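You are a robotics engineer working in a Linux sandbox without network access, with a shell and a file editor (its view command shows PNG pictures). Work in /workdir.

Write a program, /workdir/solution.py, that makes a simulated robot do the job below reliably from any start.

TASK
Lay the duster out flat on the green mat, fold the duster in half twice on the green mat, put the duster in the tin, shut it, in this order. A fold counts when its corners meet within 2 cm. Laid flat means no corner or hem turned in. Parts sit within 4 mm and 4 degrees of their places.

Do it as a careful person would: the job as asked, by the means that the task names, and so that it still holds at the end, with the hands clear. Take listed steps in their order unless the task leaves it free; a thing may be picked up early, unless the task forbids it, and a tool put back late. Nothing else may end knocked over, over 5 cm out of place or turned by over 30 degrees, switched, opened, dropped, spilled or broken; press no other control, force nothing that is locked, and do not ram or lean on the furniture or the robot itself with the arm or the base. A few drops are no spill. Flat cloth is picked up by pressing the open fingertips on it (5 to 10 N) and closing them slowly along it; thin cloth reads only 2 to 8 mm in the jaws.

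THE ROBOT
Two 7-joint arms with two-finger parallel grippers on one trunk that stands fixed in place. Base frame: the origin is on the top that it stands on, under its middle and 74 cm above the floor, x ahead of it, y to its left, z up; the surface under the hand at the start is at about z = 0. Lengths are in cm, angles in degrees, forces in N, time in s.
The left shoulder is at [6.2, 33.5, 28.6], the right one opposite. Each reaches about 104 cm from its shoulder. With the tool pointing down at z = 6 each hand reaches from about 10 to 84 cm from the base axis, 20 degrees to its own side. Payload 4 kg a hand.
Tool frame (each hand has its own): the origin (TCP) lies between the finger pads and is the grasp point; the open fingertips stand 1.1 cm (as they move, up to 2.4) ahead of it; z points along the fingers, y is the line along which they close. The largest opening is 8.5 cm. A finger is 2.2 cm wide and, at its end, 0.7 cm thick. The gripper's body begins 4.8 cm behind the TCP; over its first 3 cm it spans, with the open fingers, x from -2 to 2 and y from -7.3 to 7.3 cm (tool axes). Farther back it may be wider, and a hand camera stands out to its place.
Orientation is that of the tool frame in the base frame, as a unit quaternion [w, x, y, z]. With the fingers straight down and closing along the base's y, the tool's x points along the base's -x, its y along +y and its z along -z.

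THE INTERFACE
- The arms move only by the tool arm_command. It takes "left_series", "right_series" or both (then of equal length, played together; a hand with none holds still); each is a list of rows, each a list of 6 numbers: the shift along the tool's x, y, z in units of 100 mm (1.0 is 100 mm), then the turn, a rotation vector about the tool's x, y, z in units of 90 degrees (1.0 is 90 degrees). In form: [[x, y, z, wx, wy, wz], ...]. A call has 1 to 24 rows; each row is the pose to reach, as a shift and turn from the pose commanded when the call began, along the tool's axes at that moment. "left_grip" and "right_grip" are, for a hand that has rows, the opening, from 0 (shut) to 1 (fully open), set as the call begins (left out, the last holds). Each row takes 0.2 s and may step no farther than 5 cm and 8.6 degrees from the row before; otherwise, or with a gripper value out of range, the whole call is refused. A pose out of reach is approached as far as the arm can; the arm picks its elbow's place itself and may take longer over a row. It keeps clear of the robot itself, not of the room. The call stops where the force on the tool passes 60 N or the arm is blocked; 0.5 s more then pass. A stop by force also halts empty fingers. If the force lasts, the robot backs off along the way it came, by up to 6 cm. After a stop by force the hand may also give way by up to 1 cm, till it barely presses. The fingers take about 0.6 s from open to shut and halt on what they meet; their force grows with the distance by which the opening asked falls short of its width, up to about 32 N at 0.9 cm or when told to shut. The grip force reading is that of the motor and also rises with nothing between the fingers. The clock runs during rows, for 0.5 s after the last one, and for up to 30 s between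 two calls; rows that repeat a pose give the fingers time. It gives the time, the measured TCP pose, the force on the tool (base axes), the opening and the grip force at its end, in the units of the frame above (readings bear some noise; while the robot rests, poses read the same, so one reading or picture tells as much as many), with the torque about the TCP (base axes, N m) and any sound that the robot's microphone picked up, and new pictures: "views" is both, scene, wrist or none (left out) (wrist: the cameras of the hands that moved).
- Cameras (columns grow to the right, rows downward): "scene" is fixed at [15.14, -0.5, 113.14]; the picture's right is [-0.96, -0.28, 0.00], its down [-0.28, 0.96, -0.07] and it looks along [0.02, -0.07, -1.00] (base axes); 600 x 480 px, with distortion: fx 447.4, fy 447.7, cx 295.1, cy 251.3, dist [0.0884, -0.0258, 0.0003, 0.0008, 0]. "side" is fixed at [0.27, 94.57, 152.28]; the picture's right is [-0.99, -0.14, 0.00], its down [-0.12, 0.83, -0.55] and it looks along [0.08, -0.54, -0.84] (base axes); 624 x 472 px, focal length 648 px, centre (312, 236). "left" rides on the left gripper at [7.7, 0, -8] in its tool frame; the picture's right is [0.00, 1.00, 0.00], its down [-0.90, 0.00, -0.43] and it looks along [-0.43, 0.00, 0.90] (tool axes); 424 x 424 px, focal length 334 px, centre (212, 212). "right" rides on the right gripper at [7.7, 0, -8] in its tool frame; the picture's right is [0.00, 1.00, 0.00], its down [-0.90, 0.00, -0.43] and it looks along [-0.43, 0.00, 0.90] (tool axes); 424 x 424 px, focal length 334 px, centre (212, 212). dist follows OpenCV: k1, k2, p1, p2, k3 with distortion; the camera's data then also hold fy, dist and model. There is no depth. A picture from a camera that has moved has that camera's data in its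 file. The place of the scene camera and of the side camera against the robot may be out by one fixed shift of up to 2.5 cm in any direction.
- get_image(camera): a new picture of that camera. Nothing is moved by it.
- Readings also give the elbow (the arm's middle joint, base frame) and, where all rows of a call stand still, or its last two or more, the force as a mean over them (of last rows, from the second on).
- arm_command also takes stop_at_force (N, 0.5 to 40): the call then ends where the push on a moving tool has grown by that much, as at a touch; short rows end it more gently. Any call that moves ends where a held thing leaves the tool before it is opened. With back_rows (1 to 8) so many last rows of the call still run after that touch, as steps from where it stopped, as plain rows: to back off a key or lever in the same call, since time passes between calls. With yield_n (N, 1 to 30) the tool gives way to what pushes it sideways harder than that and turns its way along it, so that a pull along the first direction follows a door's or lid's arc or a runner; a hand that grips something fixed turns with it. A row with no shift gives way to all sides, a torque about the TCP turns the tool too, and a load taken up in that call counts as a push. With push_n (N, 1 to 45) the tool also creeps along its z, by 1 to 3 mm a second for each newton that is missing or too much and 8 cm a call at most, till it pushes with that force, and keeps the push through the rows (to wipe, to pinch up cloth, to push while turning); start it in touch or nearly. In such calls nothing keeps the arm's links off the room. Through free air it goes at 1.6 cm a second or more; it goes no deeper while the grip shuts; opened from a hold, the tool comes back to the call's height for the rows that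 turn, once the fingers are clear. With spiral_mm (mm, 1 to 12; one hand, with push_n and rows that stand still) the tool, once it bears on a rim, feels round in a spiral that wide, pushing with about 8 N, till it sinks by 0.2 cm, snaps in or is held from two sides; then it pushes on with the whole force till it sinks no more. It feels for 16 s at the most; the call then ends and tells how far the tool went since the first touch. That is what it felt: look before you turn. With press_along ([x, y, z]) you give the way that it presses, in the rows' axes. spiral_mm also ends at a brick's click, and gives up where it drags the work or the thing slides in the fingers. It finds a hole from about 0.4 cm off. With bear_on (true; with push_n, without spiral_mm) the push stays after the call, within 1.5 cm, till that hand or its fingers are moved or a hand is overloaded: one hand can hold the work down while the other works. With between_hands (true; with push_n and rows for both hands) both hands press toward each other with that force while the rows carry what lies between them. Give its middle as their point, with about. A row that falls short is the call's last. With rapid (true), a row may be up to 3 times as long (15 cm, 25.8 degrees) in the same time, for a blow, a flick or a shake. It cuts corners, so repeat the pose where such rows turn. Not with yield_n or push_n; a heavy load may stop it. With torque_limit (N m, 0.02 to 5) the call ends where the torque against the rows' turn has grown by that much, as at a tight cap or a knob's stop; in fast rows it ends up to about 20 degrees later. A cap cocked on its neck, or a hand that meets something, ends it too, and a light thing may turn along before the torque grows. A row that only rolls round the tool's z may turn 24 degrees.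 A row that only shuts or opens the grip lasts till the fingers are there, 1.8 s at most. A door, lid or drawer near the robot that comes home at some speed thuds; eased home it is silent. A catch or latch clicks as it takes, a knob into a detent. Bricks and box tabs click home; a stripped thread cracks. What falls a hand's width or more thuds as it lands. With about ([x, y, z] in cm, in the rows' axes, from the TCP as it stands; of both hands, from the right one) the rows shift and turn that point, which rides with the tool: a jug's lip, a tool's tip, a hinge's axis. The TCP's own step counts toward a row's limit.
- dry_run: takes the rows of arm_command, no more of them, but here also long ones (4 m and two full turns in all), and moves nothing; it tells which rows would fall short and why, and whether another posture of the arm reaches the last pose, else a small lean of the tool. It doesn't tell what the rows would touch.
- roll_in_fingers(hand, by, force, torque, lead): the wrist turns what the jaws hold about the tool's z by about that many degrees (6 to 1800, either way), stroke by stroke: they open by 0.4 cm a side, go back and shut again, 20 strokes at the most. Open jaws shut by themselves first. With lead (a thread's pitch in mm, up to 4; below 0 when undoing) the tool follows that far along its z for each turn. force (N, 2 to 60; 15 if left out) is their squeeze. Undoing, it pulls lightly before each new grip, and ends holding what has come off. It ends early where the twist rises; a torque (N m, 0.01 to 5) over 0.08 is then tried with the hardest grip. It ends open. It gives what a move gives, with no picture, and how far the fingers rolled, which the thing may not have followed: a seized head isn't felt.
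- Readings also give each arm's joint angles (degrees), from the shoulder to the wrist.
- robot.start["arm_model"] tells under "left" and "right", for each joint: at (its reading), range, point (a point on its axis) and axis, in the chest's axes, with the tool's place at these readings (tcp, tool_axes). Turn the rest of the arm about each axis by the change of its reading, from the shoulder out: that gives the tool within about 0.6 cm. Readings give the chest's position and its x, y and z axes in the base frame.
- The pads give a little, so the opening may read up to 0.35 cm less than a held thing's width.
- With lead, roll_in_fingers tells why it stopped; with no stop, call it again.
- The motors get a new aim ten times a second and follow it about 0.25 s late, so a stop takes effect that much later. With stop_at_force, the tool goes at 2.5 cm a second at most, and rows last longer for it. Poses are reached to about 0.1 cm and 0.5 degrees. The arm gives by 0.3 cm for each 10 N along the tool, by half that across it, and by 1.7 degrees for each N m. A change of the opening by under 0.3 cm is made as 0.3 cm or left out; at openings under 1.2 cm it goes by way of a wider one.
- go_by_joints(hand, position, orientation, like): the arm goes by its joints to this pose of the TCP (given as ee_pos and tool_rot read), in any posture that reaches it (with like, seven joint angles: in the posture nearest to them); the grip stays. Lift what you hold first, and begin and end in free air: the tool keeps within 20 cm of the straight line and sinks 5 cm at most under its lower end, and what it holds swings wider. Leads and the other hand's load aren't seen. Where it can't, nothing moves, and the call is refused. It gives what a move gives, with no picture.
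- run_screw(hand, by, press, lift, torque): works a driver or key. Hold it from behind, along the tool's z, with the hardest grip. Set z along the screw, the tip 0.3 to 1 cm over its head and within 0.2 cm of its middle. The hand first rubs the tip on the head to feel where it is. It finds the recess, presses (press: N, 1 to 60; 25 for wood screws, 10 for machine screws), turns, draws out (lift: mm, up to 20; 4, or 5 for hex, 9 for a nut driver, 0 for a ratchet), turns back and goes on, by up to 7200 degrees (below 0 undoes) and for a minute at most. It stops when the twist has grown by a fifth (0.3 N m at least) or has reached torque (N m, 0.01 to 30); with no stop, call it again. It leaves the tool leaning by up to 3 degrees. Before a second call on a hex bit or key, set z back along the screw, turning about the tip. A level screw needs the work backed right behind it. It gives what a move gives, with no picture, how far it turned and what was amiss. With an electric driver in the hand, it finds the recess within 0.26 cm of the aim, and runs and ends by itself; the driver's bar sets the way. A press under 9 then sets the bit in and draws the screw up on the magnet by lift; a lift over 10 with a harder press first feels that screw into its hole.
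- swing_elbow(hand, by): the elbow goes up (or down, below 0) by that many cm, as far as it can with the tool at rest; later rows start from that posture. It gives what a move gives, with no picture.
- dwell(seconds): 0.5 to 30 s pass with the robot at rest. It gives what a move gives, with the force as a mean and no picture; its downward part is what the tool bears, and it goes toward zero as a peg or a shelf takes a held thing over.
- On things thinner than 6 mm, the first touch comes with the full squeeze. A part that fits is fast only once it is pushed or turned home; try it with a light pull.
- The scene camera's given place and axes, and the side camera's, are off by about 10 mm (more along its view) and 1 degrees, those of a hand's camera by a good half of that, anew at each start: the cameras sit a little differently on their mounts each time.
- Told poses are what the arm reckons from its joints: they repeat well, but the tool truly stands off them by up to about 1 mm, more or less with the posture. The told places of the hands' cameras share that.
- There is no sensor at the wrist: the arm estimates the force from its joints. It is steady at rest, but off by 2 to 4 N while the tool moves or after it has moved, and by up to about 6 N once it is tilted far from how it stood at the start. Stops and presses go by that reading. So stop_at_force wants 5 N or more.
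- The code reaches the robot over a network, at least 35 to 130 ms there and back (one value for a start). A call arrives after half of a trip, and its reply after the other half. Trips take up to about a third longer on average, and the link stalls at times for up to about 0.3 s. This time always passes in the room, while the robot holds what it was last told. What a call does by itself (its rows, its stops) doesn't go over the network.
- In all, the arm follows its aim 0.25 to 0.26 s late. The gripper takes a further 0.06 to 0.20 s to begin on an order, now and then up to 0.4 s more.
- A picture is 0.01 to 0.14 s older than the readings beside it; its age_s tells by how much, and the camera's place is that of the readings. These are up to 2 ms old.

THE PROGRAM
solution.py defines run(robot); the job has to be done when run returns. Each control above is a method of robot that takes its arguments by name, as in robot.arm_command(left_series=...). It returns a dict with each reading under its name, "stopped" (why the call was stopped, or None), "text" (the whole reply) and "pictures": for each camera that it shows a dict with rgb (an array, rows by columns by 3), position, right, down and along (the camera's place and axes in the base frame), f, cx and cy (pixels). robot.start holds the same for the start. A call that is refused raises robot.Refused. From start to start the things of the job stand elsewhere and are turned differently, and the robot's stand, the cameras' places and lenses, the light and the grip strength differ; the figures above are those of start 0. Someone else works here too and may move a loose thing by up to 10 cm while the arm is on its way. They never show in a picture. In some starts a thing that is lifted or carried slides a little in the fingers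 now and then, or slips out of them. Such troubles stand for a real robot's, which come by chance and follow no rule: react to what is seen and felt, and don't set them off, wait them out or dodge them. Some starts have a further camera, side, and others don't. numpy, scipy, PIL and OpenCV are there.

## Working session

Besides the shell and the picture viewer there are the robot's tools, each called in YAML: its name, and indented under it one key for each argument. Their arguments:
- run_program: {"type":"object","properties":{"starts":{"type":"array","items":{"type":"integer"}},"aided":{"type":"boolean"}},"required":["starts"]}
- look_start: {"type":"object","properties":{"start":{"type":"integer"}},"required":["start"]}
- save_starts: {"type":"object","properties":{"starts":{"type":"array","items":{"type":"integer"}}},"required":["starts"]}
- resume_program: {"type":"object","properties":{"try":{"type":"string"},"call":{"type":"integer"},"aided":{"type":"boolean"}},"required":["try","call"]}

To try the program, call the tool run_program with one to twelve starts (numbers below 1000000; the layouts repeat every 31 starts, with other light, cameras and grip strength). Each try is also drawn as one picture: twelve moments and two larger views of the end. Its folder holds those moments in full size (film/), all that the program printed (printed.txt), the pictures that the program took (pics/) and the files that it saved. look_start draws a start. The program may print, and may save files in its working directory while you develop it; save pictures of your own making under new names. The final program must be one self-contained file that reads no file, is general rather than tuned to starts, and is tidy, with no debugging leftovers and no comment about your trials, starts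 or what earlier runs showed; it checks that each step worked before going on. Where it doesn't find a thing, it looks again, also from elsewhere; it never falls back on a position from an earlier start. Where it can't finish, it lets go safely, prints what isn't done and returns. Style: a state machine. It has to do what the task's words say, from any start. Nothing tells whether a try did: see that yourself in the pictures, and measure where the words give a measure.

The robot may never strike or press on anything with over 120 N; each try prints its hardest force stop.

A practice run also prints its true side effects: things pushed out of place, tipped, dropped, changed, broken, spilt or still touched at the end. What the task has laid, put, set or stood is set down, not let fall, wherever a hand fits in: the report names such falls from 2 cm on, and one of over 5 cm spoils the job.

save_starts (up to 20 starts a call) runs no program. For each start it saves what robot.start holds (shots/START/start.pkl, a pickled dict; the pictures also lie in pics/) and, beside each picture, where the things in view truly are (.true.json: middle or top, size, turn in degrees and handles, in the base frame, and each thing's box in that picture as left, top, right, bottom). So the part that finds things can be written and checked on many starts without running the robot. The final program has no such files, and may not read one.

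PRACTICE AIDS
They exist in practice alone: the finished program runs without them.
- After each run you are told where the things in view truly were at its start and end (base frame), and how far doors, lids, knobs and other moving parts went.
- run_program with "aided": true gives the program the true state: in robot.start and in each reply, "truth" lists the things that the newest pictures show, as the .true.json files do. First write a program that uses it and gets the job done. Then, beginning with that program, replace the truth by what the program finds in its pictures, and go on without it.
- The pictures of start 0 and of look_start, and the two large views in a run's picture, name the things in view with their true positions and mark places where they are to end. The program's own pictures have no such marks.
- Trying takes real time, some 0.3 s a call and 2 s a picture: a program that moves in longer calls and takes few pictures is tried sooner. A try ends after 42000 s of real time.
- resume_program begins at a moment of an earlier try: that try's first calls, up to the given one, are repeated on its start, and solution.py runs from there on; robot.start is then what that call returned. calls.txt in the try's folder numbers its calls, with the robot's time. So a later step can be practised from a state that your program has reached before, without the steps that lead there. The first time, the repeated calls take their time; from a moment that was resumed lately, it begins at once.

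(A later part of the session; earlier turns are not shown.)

View /workdir/m.png

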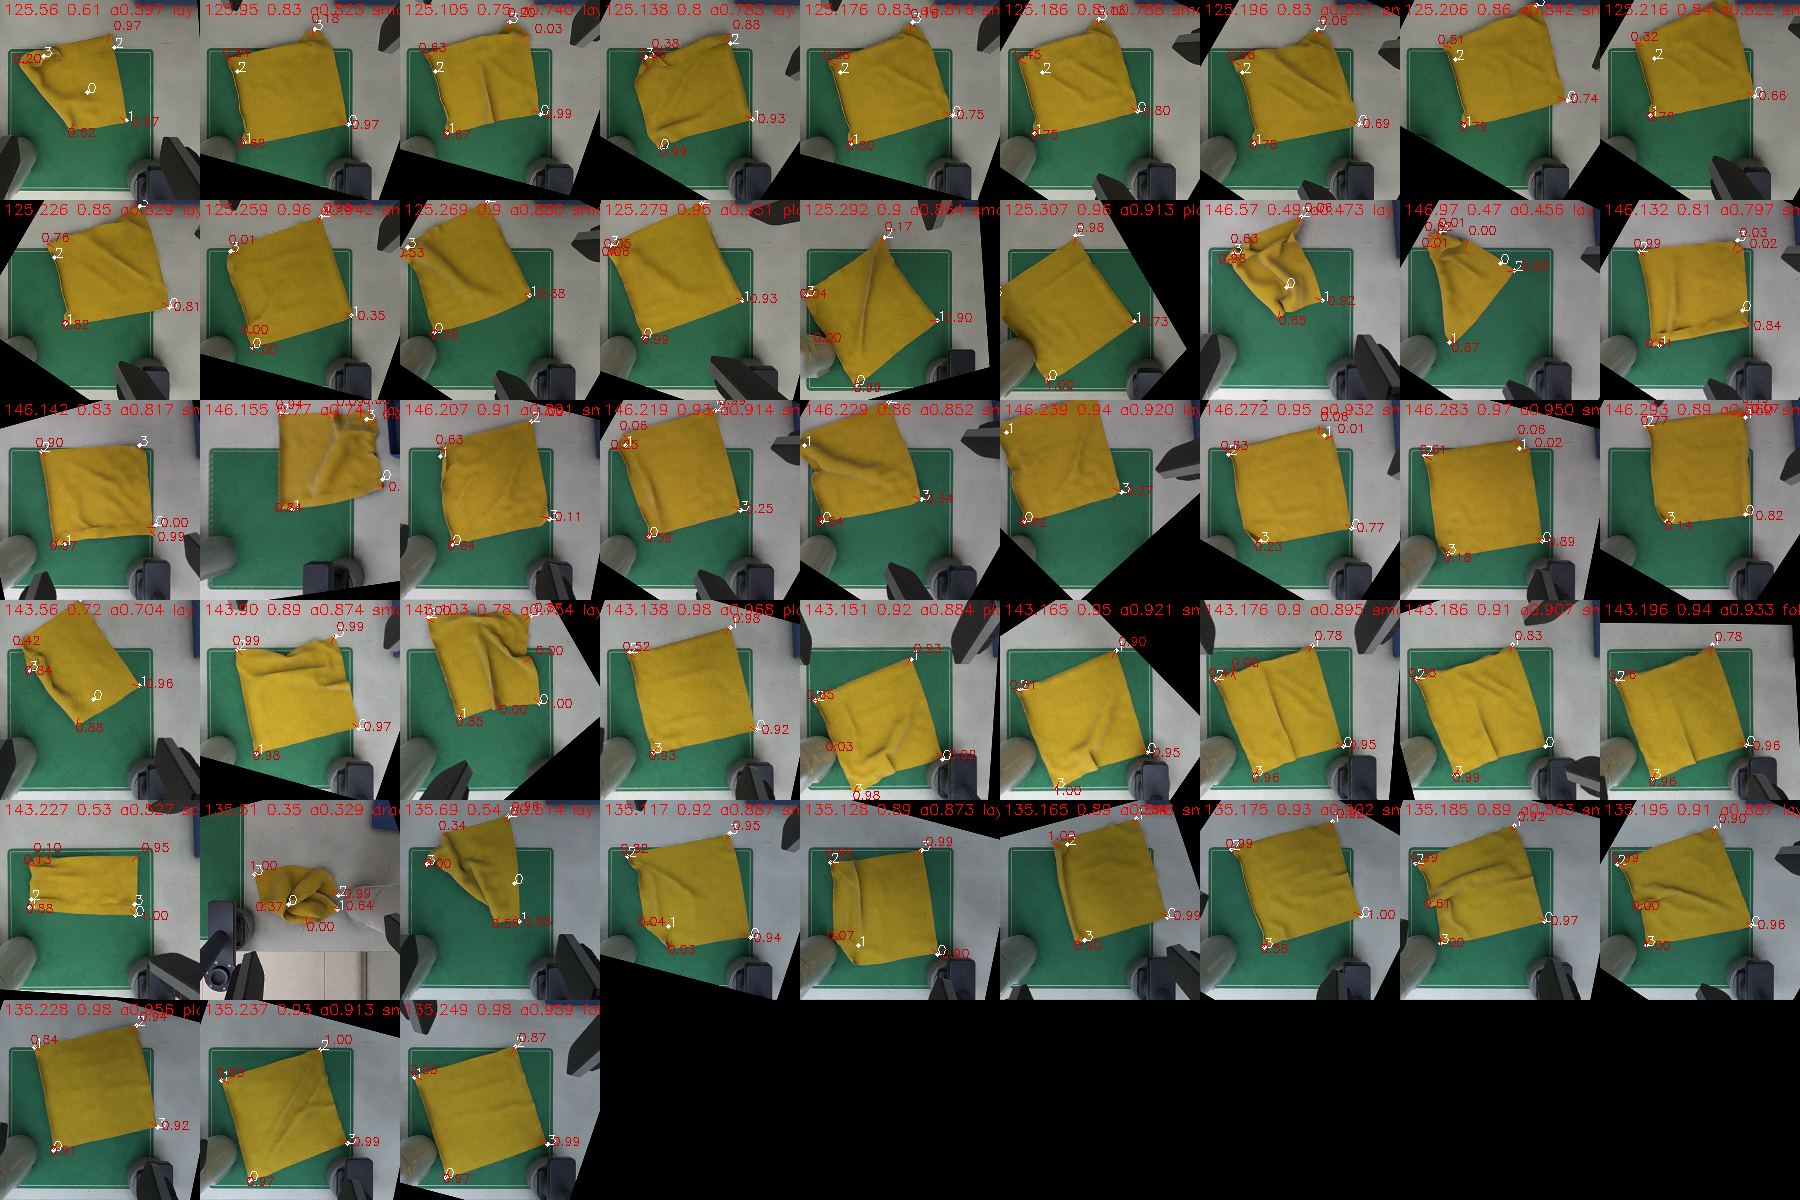

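```bash
cd /workdir && ls dev dev_041 && wc -l dev/*.py && cat mk.sh
```

```text
dev:
arms.py
cloth.py
core.py
eyes.py
fake.py
flat.py
fold.py
fold2.py
fold3.py
fold4.py
full.py
hands.py
lay1.py
lid1.py
lid2.py
main.py
old
sc1.py
sc2.py
scene.py
sight.py
spy.py
st4.py
st5.py
st6.py
st7.py
st8.py
tin.py
tri.py
two.py
x3.py

dev_041:
arms.py
cloth.py
core.py
eyes.py
fake.py
flat.py
fold.py
fold2.py
fold3.py
fold4.py
full.py
hands.py
lay1.py
lid1.py
lid2.py
main.py
old
sc1.py
sc2.py
scene.py
sight.py
spy.py
st4.py
st5.py
st6.py
tin.py
tri.py
two.py
x3.py
   226 dev/arms.py
   122 dev/cloth.py
   241 dev/core.py
    51 dev/eyes.py
    91 dev/fake.py
   151 dev/flat.py
    52 dev/fold.py
    60 dev/fold2.py
    40 dev/fold3.py
    47 dev/fold4.py
     1 dev/full.py
   234 dev/hands.py
    62 dev/lay1.py
    12 dev/lid1.py
    21 dev/lid2.py
   176 dev/main.py
    50 dev/sc1.py
    86 dev/sc2.py
   126 dev/scene.py
   206 dev/sight.py
    28 dev/spy.py
    33 dev/st4.py
    43 dev/st5.py
    24 dev/st6.py
    43 dev/st7.py
    50 dev/st8.py
   154 dev/tin.py
   134 dev/tri.py
   100 dev/two.py
    68 dev/x3.py
  2732 total
cd /workdir/dev; cat core.py sight.py cloth.py arms.py eyes.py scene.py hands.py flat.py fold.py tin.py main.py > ../final.py
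if [ -n "$1" ]; then cat ../final.py spy.py x3.py $1.py > ../solution.py; else cp ../final.py ../solution.py; fi; cd ..; python3 -m py_compile solution.py
```

```bash
cd /workdir && cat dev/fold.py && diff dev_041/fold.py dev/fold.py
```

```text
# ---------------------------------------------------------------- folding

# Distance before the end, height and lean of the hands while they lay the hanging halves down.
DRAPE_PATH = ((19.7, 15, 15), (18.4, 12.9, 15), (14.4, 11.7, 15), (10, 9.4, 17), (5, 5.3, 21), (0, 1.0, 25))
# Where the hands end that, against the mat's middle.
DRAPE_END = np.array([15.0, -1.9])
# Share of the way, height, tilt and roll of the hand that takes one end of the strip over to the other.
# The roll puts the crease's corner ahead, so that it falls forward.
FLIP_PATH = ((0.03, 3.6, -39, 4), (0.2, 7.6, -25, 16), (0.56, 11.0, -5, 28), (0.84, 9.2, 8, 26), (1.02, 5.3, 12, 12),
             (1, 2.1, 13, 0))
# Distance, height and tilt of the open hand that then strokes the end down and leaves.
FLIP_STROKE = ((-0.5, 2.0, 8), (1.0, 1.7, 2), (3.8, 1.5, 0), (3.8, 5, 0), (0, 12, 0))
# How far from the crease that hand holds the end, and how far short of the other end it lets go.
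FLIP_ASIDE, FLIP_SHORT = 9.0, 5.1


def fold_sheet(hands, outline, tips):
    """Lifts the duster along its middle line, turns it by a quarter and lays the hanging halves down together."""
    mat = hands.scene.mat
    corners = np.array([tip.place for tip in tips])
    near, *_, far = sorted((corners + np.roll(corners, 1, 0)) / 2, key=lambda middle: middle @ unit(mat.yaw))
    along = heading(far - near)
    near, far = (outline.rim_toward((near + far) / 2, along + turn) for turn in (180, 0))
    later = {hand: [(mat.at(*DRAPE_END + [0, side * SIDE / 2]), mat.yaw + 90 - along)] for hand, side in zip(HANDS, (1, -1))}
    pair = Pair(hands, {"right": Tip(near, along, 0), "left": Tip(far, along + 180, 0)}, dict.fromkeys(HANDS, AT_HEM), later)
    pair.take(outline)
    pair.go([(pair.middle, 15, pair.along, 0), (mat.at(*DRAPE_END - [9, 0]), 15, mat.yaw + 50, -5)])
    pair.go([(mat.at(*DRAPE_END - [before, 0]), z, mat.yaw + 90, -lean) for before, z, lean in DRAPE_PATH], step=2.0)
    pair.release()
    hands.scene.duster = mat.at(*DRAPE_END - [5, 0])


def straighten_strip(spreader, outline, strip):
    """Draws out the end of the strip's crease that falls shortest."""
    ends = [(outline.farthest(strip.yaw + turn).place, strip.at(*strip.size * [side, -1] / 2), strip.yaw + turn + 180)
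            for side, turn in ((1, -45), (-1, -135))]
    place, corner, inward = max(ends, key=lambda end: dist(*end[:2]))
    spreader.tug(outline, Tip(place, inward, 0), corner - place, curl=0.5)


def fold_strip(hands, outline, strip):
    """Takes the right end of the once folded duster over onto its left end."""
    arms, way = hands.arms, strip.yaw
    near = hands.scoop(outline, strip, FLIP_ASIDE)
    start, end = near + SCOOP_DEPTH * unit(way), outline.rim_toward(near + FOLDED * unit(way), way) - FLIP_SHORT * unit(way)
    route = [edge_on(start + share * (end - start), z, way, 0.3, tilt, roll) for share, z, tilt, roll in FLIP_PATH]
    hands.make_sure(arms.move({"right": route}, step=1.5, turn=5), "right")
    arms.hold(["right"], 3, grip={"right": 3.4})
    arms.move({"right": [edge_on(end + d * unit(way), z, way, 3.4, tilt) for d, z, tilt in FLIP_STROKE]}, step=1.2)
    hands.scene.duster = strip.centre + SIDE / 4 * unit(way)
9,10c9,12
< # Share of the way, height as a share of it, and tilt of the hand that takes one end of the strip over to the other.
< FLIP_PATH = ((0.03, 0.12, -39), (0.18, 0.3, -25), (0.5, 0.41, -5), (0.75, 0.35, 8), (0.95, 0.2, 12), (1, 0.05, 13))
---
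> # Share of the way, height, tilt and roll of the hand that takes one end of the strip over to the other.
> # The roll puts the crease's corner ahead, so that it falls forward.
> FLIP_PATH = ((0.03, 3.6, -39, 4), (0.2, 7.6, -25, 16), (0.56, 11.0, -5, 28), (0.84, 9.2, 8, 26), (1.02, 5.3, 12, 12),
>              (1, 2.1, 13, 0))
14c16
< FLIP_ASIDE, FLIP_SHORT = 10.0, 3.6
---
> FLIP_ASIDE, FLIP_SHORT = 9.0, 5.1
46c48
<     route = [edge_on(start + share * (end - start), 1.1 + z * dist(start, end), way, 0.3, tilt) for share, z, tilt in FLIP_PATH]
---
>     route = [edge_on(start + share * (end - start), z, way, 0.3, tilt, roll) for share, z, tilt, roll in FLIP_PATH]
```

```bash
cd /workdir && cat dev/hands.py && diff dev_041/hands.py dev/hands.py; diff dev_041/arms.py dev/arms.py
```

```text
# ---------------------------------------------------------------- taking hold of cloth

# How far in from the edge the fingers stand, their opening and push, by how much the ridge that they gather is
# turned from the inward direction, and how far along that ridge they are set off. Two fingers on the cloth gather
# its top layer alone; to gather all, one stands on the mat beside it, lower by the layers' thickness.
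Pinch = namedtuple("Pinch", "depth opening push askew aside layers", defaults=[0, 0.0, 0.0])
ON_TOP = Pinch(3.0, 3.6, 7.5)
AT_HEM = Pinch(2.0, 3.6, 7.5)
AT_CORNER = Pinch(1.7, 4.0, 7.0, 45, 3.7)
AT_CREASE = Pinch(1.1, 3.6, 7.5, 90, 0.0, 0.25)
AT_PACKET = Pinch(1.7, 5.2, 10.0, 90, 0.0, 0.6)
PRESSING = Pinch(4.0, 0.6, 5.0)
LEANS = np.array([pose((0, 0), 0, 0, lean, toward) for lean in (12, 26) for toward in range(0, 360, 45)] + [0 * UP])
# The hand that takes an edge by its faces: how far it reaches in, its opening, its tilt about the edge, its lean along
# it, and its roll while it goes in under the raised corner.
SCOOP_DEPTH, SCOOP_OPENING, SCOOP_TILT, SCOOP_LEAN, SCOOP_ROLL = 3.5, 7.0, -45.0, 15.0, 32.0
SCOOP_ENTRY = 4.8
# The hand that raises the corner: how far from the crease it pinches, and how it turns and leans to make way.
RAISE_ASIDE, RAISE_TURN, RAISE_LEAN = 0.9, -25.0, np.array([34.0, -14.0])
# Its distance from the edge and from the crease, its height, and the share of that turn and lean.
RAISE_PATH = ((2.8, 1.1, 2.5, 0.3), (3.3, 1.5, 4.3, 0.65), (4.0, 2.0, 6.0, 1))
LOWER_PATH = ((3.3, 1.6, 4.6, 1), (2.8, 1.1, 2.6, 1))
LEAVE_PATH = ((5, 0.5, 5.5, 1), (9, -1, 12, 0.7))


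def edge_on(place, z, inward, opening, tilt, roll=0.0):
    """The pose of the right hand, tilted about an edge, that has its outer fingertip at a place and height."""
    along, way = np.r_[unit(inward - 90), 0], np.r_[unit(inward), 0]
    turns = Rot.from_rotvec([-tilt * along, SCOOP_LEAN * way, roll * UP[:3]], degrees=True)
    side, across, body = (turns[0] * turns[1] * turns[2]).apply([along, way, UP[:3]])
    drawn_back = FINGER_LINK - np.sqrt(FINGER_LINK**2 - max(opening / 2 - FINGER, 0)**2)
    middle = np.r_[place, z] + opening / 2 * across - drawn_back * body
    p = pose(middle, middle[2], 0, np.degrees(np.arccos(body[2])), heading(body))
    p[3] = heading(lean_matrix(p[None])[0].T @ side)
    return unwound("right", p)


class Hands:
    """The ways in which a hand takes, carries and lets go of cloth."""

    def __init__(self, arms, eyes, scene):
        self.arms, self.eyes, self.scene = arms, eyes, scene
        self.wary = True

    def options(self, hand, tip, pinch, later=()):
        """Poses with both fingertips level for a pinch at a tip, the best first, and their costs.

        later holds the (place, turn) pairs that the hand is to go on to.
        """
        axis = tip.inward + pinch.askew
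        spot = tip.place + pinch.depth * unit(tip.inward) + pinch.aside * unit(axis)
        twists = (0, -10, 10) if pinch.aside else (0, -12, 12, -24, 24)
        side, twist, lean = np.array(list(product((0, 180), twists, range(-22, 33, 6)))).T
        heights = 0.3 + self.scene.support(spot) + 1.1 * np.sin(np.radians(abs(lean)))
        poses = unwound(hand, [pose(spot, z, axis + s + t, l, axis + t) for z, s, t, l in zip(heights, side, twist, lean)])
        room = np.minimum(room_for(hand, poses, self.arms.boxes), room_for(hand, poses + 9 * UP, self.arms.boxes) + 1)
        cost = (twist / 24)**2 + (lean / 14)**2 + (pinch.aside > 0) * (np.minimum(lean, 0) / 6)**2
        cost = cost + 2 * np.maximum(1.5 - room, 0)**2
        for (xy, turn), yaw in product(later, np.unique(poses[:, 3])):
            ends = pose(xy, 2.5, yaw + turn) + LEANS
            cramped = max(2 - room_for(hand, ends, self.arms.boxes).max(), 0)
            cost[poses[:, 3] == yaw] += (roll_excess(hand, xy, yaw + turn) / 8)**2 + cramped**2 / 2
        return poses[cost.argsort()], np.sort(cost)

    def nearer_hand(self, tip, pinch, later, rather):
        """The hand that can best work alone at a tip, its pose there and the cost of that."""
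        best = {hand: [column[0] for column in self.options(hand, tip, pinch, later)] for hand in HANDS}
        hand = min(HANDS, key=lambda h: best[h][1] + 2 * (h != rather))
        return hand, *best[hand]

    def hover(self, hand, p, opening):
        """Takes the hand over pose p, with its camera nearly above the fingertips' place, and looks."""
        over = np.array([p + pose(-back * unit(p[3]), 11, 0) for back in (5, 2.5, 0)])
        room = room_for(hand, over, self.arms.boxes, self.arms.balls(OTHER[hand]))
        self.arms.travel(hand, over[np.minimum(room, 1.5).argmax()], grip={hand: opening})
        return Outline([self.eyes.snap(hand, close=True)], p[:2], 9)

    def compare(self, close, outline):
        """Gives a step up if the duster has been moved since it was planned, but not twice running."""
        self.wary = not (self.wary and close.differs(outline))
        if not self.wary:
            raise Trouble("the duster is not where it was")

    def take(self, hand, p, tip, pinch, outline):
        """Looks again at a tip of the outline and pinches the cloth there."""
        for attempt in range(3):
            close = self.hover(hand, p, pinch.opening)
            again = close.tip_near(tip.place, 2.5) if tip.quality > 0 else None
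            if again is not None:
                p = p + pose(again.place - tip.place, 0, 0)
                tip = again
            elif attempt == 0 and not self.arms.holds(OTHER[hand]):
                self.compare(close, outline)
            if self.arms.pinch(hand, p, pinch.opening, pinch.push + attempt):
                return
            self.back_off(hand, p, tip.inward, pinch.opening)
            p, pinch = p + pose(0.8 * unit(tip.inward), 0, 0), pinch._replace(opening=pinch.opening + 0.5)
        raise Trouble("the duster does not come into the fingers")

    def take_layers(self, hand, inside, inward, pinch, outline):
        """Pinches all layers at a fold, which lies straight outward from a place inside the outline."""
        def upon(seen):
            spot = seen.rim_toward(inside, inward + 180) + pinch.depth * unit(inward)
            return unwound(hand, pose(spot, 0.5, inward - 90, step_tilt(pinch.layers, pinch.opening), inward + 180))

        p = upon(outline)
        for attempt in range(4):
            close = self.hover(hand, p, pinch.opening)
            if attempt == 0:
                self.compare(close, outline)
            p = upon(close) if close.area > 20 else p
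            held = self.arms.pinch(hand, p, pinch.opening, pinch.push, inward, pinch.layers)
            if held and self.arms.width(hand) > pinch.layers / 4:
                return
            self.back_off(hand, p, inward, pinch.opening)
            pinch = pinch._replace(depth=pinch.depth + 0.3, opening=pinch.opening + 0.6)
        raise Trouble("the duster does not come into the fingers")

    def back_off(self, hand, p, inward, opening):
        """Lets go after a pinch at pose p, stroking outward what it has pushed in."""
        self.arms.hold([hand], 2, grip={hand: opening})
        self.arms.move({hand: [p + UP, p + pose(-2 * unit(inward), 1, 0), p + 6 * UP]}, step=1.5)

    def scoop(self, outline, shape, aside):
        """Takes all layers at a shape's near edge by their faces, so far aside of its crease; gives the edge's place.

        The left hand raises the crease's corner. The right goes in beneath it and slides along under the edge.
        """
        def reaching(aside, depth, z=1.3, opening=SCOOP_OPENING, tilt=SCOOP_TILT, roll=0):
            return edge_on(corner + depth * way + aside * side, z, shape.yaw, opening, tilt, roll)

        def raising(path):
            return [np.r_[corner + depth * way + aside * side, z, yaw + share * RAISE_TURN, share * RAISE_LEAN @ shape.axes()]
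                    for depth, aside, z, share in path]

        def close(*widths):
            for width in widths:
                arms.play({"right": np.tile(reaching(aside, SCOOP_DEPTH, opening=max(width, 0.3)), (3, 1))}, grip={"right": width})

        arms, (way, side) = self.arms, shape.axes()
        edge = outline.rim_toward(shape.at(0, aside - FOLDED / 2), shape.yaw + 180)
        corner, entry = edge - aside * side, [(-13, 9, -12), (-4, 2.5, -38), (-1.5, 1.3, SCOOP_TILT), (SCOOP_DEPTH, 1.3, SCOOP_TILT)]
        entry = [reaching(SCOOP_ENTRY, depth, z, tilt=tilt, roll=SCOOP_ROLL) for depth, z, tilt in entry]
        arms.travel("right", entry[0], grip={"right": SCOOP_OPENING})
        self.take_layers("left", corner + 6 * way + RAISE_ASIDE * side, shape.yaw, AT_CREASE, outline)
        yaw = arms.where("left")[3]
        self.make_sure(arms.move({"left": raising(RAISE_PATH)}, step=1.0, turn=4), "left")
        under = (arms.move({"right": entry[1:3]}, step=2.0, stop_at_force=15)
                 and arms.move({"right": entry[3]}, step=1.0, stop_at_force=15))
        slide = [reaching((aside + SCOOP_ENTRY) / 2, SCOOP_DEPTH, roll=SCOOP_ROLL / 2), reaching(aside, SCOOP_DEPTH)]
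        arms.move({"left": raising(LOWER_PATH), "right": slide if under else entry[0]}, step=0.8, turn=4)
        if under:
            close(4.5, 2.5)
        arms.hold(["left"], 2, grip={"left": 2.4})
        arms.move({"left": raising(LEAVE_PATH)})
        if under:
            close(1.2, 0)
        self.scene.park("left")
        if not arms.holds("right") or arms.width("right") < 0.15:
            if under:
                close(2.5)
                arms.move({"right": [reaching(aside, depth, z, 2.5, tilt) for depth, z, tilt in ((-1, 1.5, -42), (-3, 5, -30), (-3, 11, 0))]}, step=1.2)
            raise Trouble("the duster's edge does not come between the fingers")
        return edge

    def make_sure(self, arrived, *hands):
        """Makes sure that hands which carry the duster have arrived and still hold it."""
        if not all(self.arms.holds(hand) for hand in hands):
            raise Trouble("the duster slipped out of the fingers")
        if not arrived:
            raise Trouble("the hands were stopped on their way")

    def carry(self, routes, step=2.5, **options):
        self.make_sure(self.arms.glide(routes, fixed_end=False, step=step, **options), *routes)

    def lift(self, *hands):
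        self.arms.glide({hand: self.arms.where(hand) + 10 * UP for hand in hands}, fixed_end=False)


class Pair:
    """Both hands holding the duster, on a line that runs from the right hand to the left."""

    def __init__(self, hands, tips, pinches, later):
        """Plans the grips; later holds, by hand, the (place, turn) pairs that it is to go on to."""
        self.hands, self.arms, self.tips, self.pinches = hands, hands.arms, tips, pinches
        self.along = nearest(heading(tips["left"].place - tips["right"].place), 45)
        (lefts, left_cost), (rights, right_cost) = (hands.options(h, tips[h], pinches[h], later[h]) for h in HANDS)
        i, k, apart = np.indices((10, 10, 3)).reshape(3, -1) * [[1], [1], [12]]
        leaning = rights[k] + np.outer(apart, pose((0, 0), 0, 0, 1, self.along + 180))
        gaps = [ball_gap(arm_balls("left", lefts[i] + z * UP), arm_balls("right", leaning)) for z in (0, 9)]
        cramped = np.maximum(1.5 - np.min(gaps + [room_for("right", leaning, self.arms.boxes) + 1], axis=0), 0)
        cost = left_cost[i] + right_cost[k] + 2 * cramped**2 + (apart / 16)**2
        best = cost.argmin()
        self.cost, self.apart, self.poses = cost[best], apart[best], {"left": lefts[i[best]], "right": rights[k[best]]}

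    def take(self, outline):
        arms = self.arms
        self.hands.scene.park("left")
        self.hands.take("right", self.poses["right"], self.tips["right"], self.pinches["right"], outline)
        self.hands.carry({"right": arms.where("right") + pose((0, 0), 0.4, 0, self.apart, self.along + 180)})
        self.hands.take("left", self.poses["left"], self.tips["left"], self.pinches["left"], outline)
        left, right = (arms.where(hand) for hand in HANDS)
        self.middle, self.span = (left + right)[:2] / 2, dist(left[:2], right[:2])
        self.along = nearest(heading((left - right)[:2]), self.along)
        self.yaws = {"left": left[3] - self.along, "right": right[3] - self.along}
        self.apart = np.clip(1.5 * (20 - self.span), 0, 16)

    def routes(self, stops):
        """Poses for stops of (middle, height, heading of the line, lean to its left)."""
        return {hand: [pose(middle + side * self.span / 2 * unit(along), z, along + self.yaws[hand], lean, along + 90)
                       + pose((0, 0), 0, 0, side * self.apart, along) for middle, z, along, lean in stops]
                for hand, side in (("left", 1), ("right", -1))}

    def go(self, stops, **options):
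        self.hands.carry(self.routes(stops), **options)
        self.middle, _, self.along, _ = stops[-1]

    def stretch(self, most):
        """Draws the hands apart till the cloth between them is taut."""
        goal = self.arms.where("left") + pose((most - self.span) * unit(self.along), 0, 0)
        self.arms.move({"left": goal}, step=0.35, stop_at_force=5)
        self.span = dist(*(self.arms.where(hand)[:2] for hand in HANDS))
        self.apart = np.clip(1.5 * (20 - self.span), 0, 16)

    def release(self, ahead=0.0):
        """Opens the fingers a little, strokes the freed edge down to the line's left and lifts the hands."""
        self.arms.hold(HANDS, 3, grip=dict.fromkeys(HANDS, 2.3))
        if ahead:
            way = unit(self.along + 90)
            self.arms.glide({hand: [self.arms.where(hand) * (1 - UP) + pose(d * way, z, 0) for d, z in ((1.5, 1.0), (ahead, 0.7))]
                             for hand in HANDS}, fixed_end=False, step=1.2)
        self.hands.lift(*HANDS)
18c18
< SCOOP_DEPTH, SCOOP_OPENING, SCOOP_TILT, SCOOP_LEAN, SCOOP_ROLL = 3.0, 7.0, -45.0, 15.0, 35.0
---
> SCOOP_DEPTH, SCOOP_OPENING, SCOOP_TILT, SCOOP_LEAN, SCOOP_ROLL = 3.5, 7.0, -45.0, 15.0, 32.0
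20,22c20,25
< # The hand that raises the corner: distance from the edge and from the crease, height, and lean away from the other.
< RAISE_PATH = ((2.2, 2.6, 2.5, 8), (2.7, 2.8, 4.7, 17), (3.5, 3.3, 7.0, 23))
< LOWER_PATH = ((3.1, 2.5, 5.2, 23), (2.4, 1.8, 2.6, 23))
---
> # The hand that raises the corner: how far from the crease it pinches, and how it turns and leans to make way.
> RAISE_ASIDE, RAISE_TURN, RAISE_LEAN = 0.9, -25.0, np.array([34.0, -14.0])
> # Its distance from the edge and from the crease, its height, and the share of that turn and lean.
> RAISE_PATH = ((2.8, 1.1, 2.5, 0.3), (3.3, 1.5, 4.3, 0.65), (4.0, 2.0, 6.0, 1))
> LOWER_PATH = ((3.3, 1.6, 4.6, 1), (2.8, 1.1, 2.6, 1))
> LEAVE_PATH = ((5, 0.5, 5.5, 1), (9, -1, 12, 0.7))
93c96
<             if self.arms.pinch(hand, p + pose(0.3 * attempt * unit(tip.inward), 0, 0), pinch.opening, pinch.push + attempt):
---
>             if self.arms.pinch(hand, p, pinch.opening, pinch.push + attempt):
95a99
>             p, pinch = p + pose(0.8 * unit(tip.inward), 0, 0), pinch._replace(opening=pinch.opening + 0.5)
101d104
<             tilt = np.degrees(pinch.layers / (pinch.opening + FINGER))
103c106
<             return unwound(hand, pose(spot, 0.5, inward - 90, tilt, inward + 180))
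---
>             return unwound(hand, pose(spot, 0.5, inward - 90, step_tilt(pinch.layers, pinch.opening), inward + 180))
111c114,115
<             if self.arms.pinch(hand, p, pinch.opening, pinch.push, inward) and self.arms.width(hand) > pinch.layers - 0.2:
---
>             held = self.arms.pinch(hand, p, pinch.opening, pinch.push, inward, pinch.layers)
>             if held and self.arms.width(hand) > pinch.layers / 4:
131c135,136
<             return [np.r_[corner + depth * way + aside * side, z, yaw, lean * (way - side)] for depth, aside, z, lean in path]
---
>             return [np.r_[corner + depth * way + aside * side, z, yaw + share * RAISE_TURN, share * RAISE_LEAN @ shape.axes()]
>                     for depth, aside, z, share in path]
142c147
<         self.take_layers("left", corner + 2 * way + 6 * side, shape.yaw + 90, AT_CREASE, outline)
---
>         self.take_layers("left", corner + 6 * way + RAISE_ASIDE * side, shape.yaw, AT_CREASE, outline)
152c157
<         arms.move({"left": raising([(3.4, 0.8, 4.6, 23), (7.5, -1, 12, 20)])})
---
>         arms.move({"left": raising(LEAVE_PATH)})
10a11,15
> def step_tilt(step, opening):
>     """The tilt at which one fingertip stands higher than the other by a step."""
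>     return np.degrees(step / (opening + FINGER))
> 
> 
35a41,43
>     def angles(self, hand):
>         return self.reading[hand + "_joint angles"] * MIRROR[hand]
> 
42,44c50
<         q = posture(hand, p)[0][0]
<         turned = self.reading[hand + "_joint angles"][6] * MIRROR[hand][6]
<         p[3] += 360 * np.round((q[6] - turned) / 360)
---
>         p[3] += 360 * np.round((posture(hand, p)[0][0, 6] - self.angles(hand)[6]) / 360)
137c143
<     def pinch(self, hand, p, opening, push, inward=None):
---
>     def pinch(self, hand, p, opening, push, inward=None, layers=0.0):
140c146
<         If inward is given, the finger on that side pins all layers and the other pushes their edges up to it.
---
>         If inward is given, the finger on that side pins the layers and the other pushes their edges up to it.
142,143c148,150
<         def close(width, force, shift):
<             self.press(hand, [self.where(hand) + pose(shift, 0, 0)] * 3, zero + force, grip={hand: width})
---
>         def close(width, force, shift, tilt=0.0):
>             change = np.r_[shift, 0, 0, -tilt * across]
>             self.press(hand, [self.where(hand) + change] * 3, zero + force, grip={hand: width})
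148,149c155,157
<         for width in np.linspace(opening, 1.4, stages + 1)[1:]:
<             close(width, push, across * (opening - 1.4) / stages / 2)
---
>         widths = np.linspace(opening, 1.4, stages + 1)
>         for width, tilt in zip(widths[1:], np.diff(step_tilt(layers, widths))):
>             close(width, push, across * (opening - 1.4) / stages / 2, tilt)
165c173
<         angles, elbows = foresee(hand, self.reading[hand + "_joint angles"] * MIRROR[hand], poses)
---
>         angles, elbows = foresee(hand, self.angles(hand), poses)
171a180,184
>         def room(stops):
>             centres, radii = swept_balls(hand, np.vstack([self.angles(hand), posture(hand, stops)[0]]))
>             gaps = [(box.gap(centres) - radii).min() for box in self.boxes]
>             return min(2.0, *gaps, *room_for(hand, stops, self.boxes, self.balls(OTHER[hand]))[:-1])
> 
174a188,192
>         end = goal + UP * max(SWING_HEIGHT - goal[2], 0)
>         middle = (self.where(hand) + end) / 2
>         stops = max([[end]] + [[middle + pose((x, 0), z, 0), end] for z in (4, 14) for x in (0, 8, -8)], key=room)
>         if room(stops) < 0:
>             return False
176c194,195
<             self.set_posture(hand, goal + UP * max(SWING_HEIGHT - goal[2], 0))
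---
>             for stop in stops:
>                 self.set_posture(hand, stop)
```

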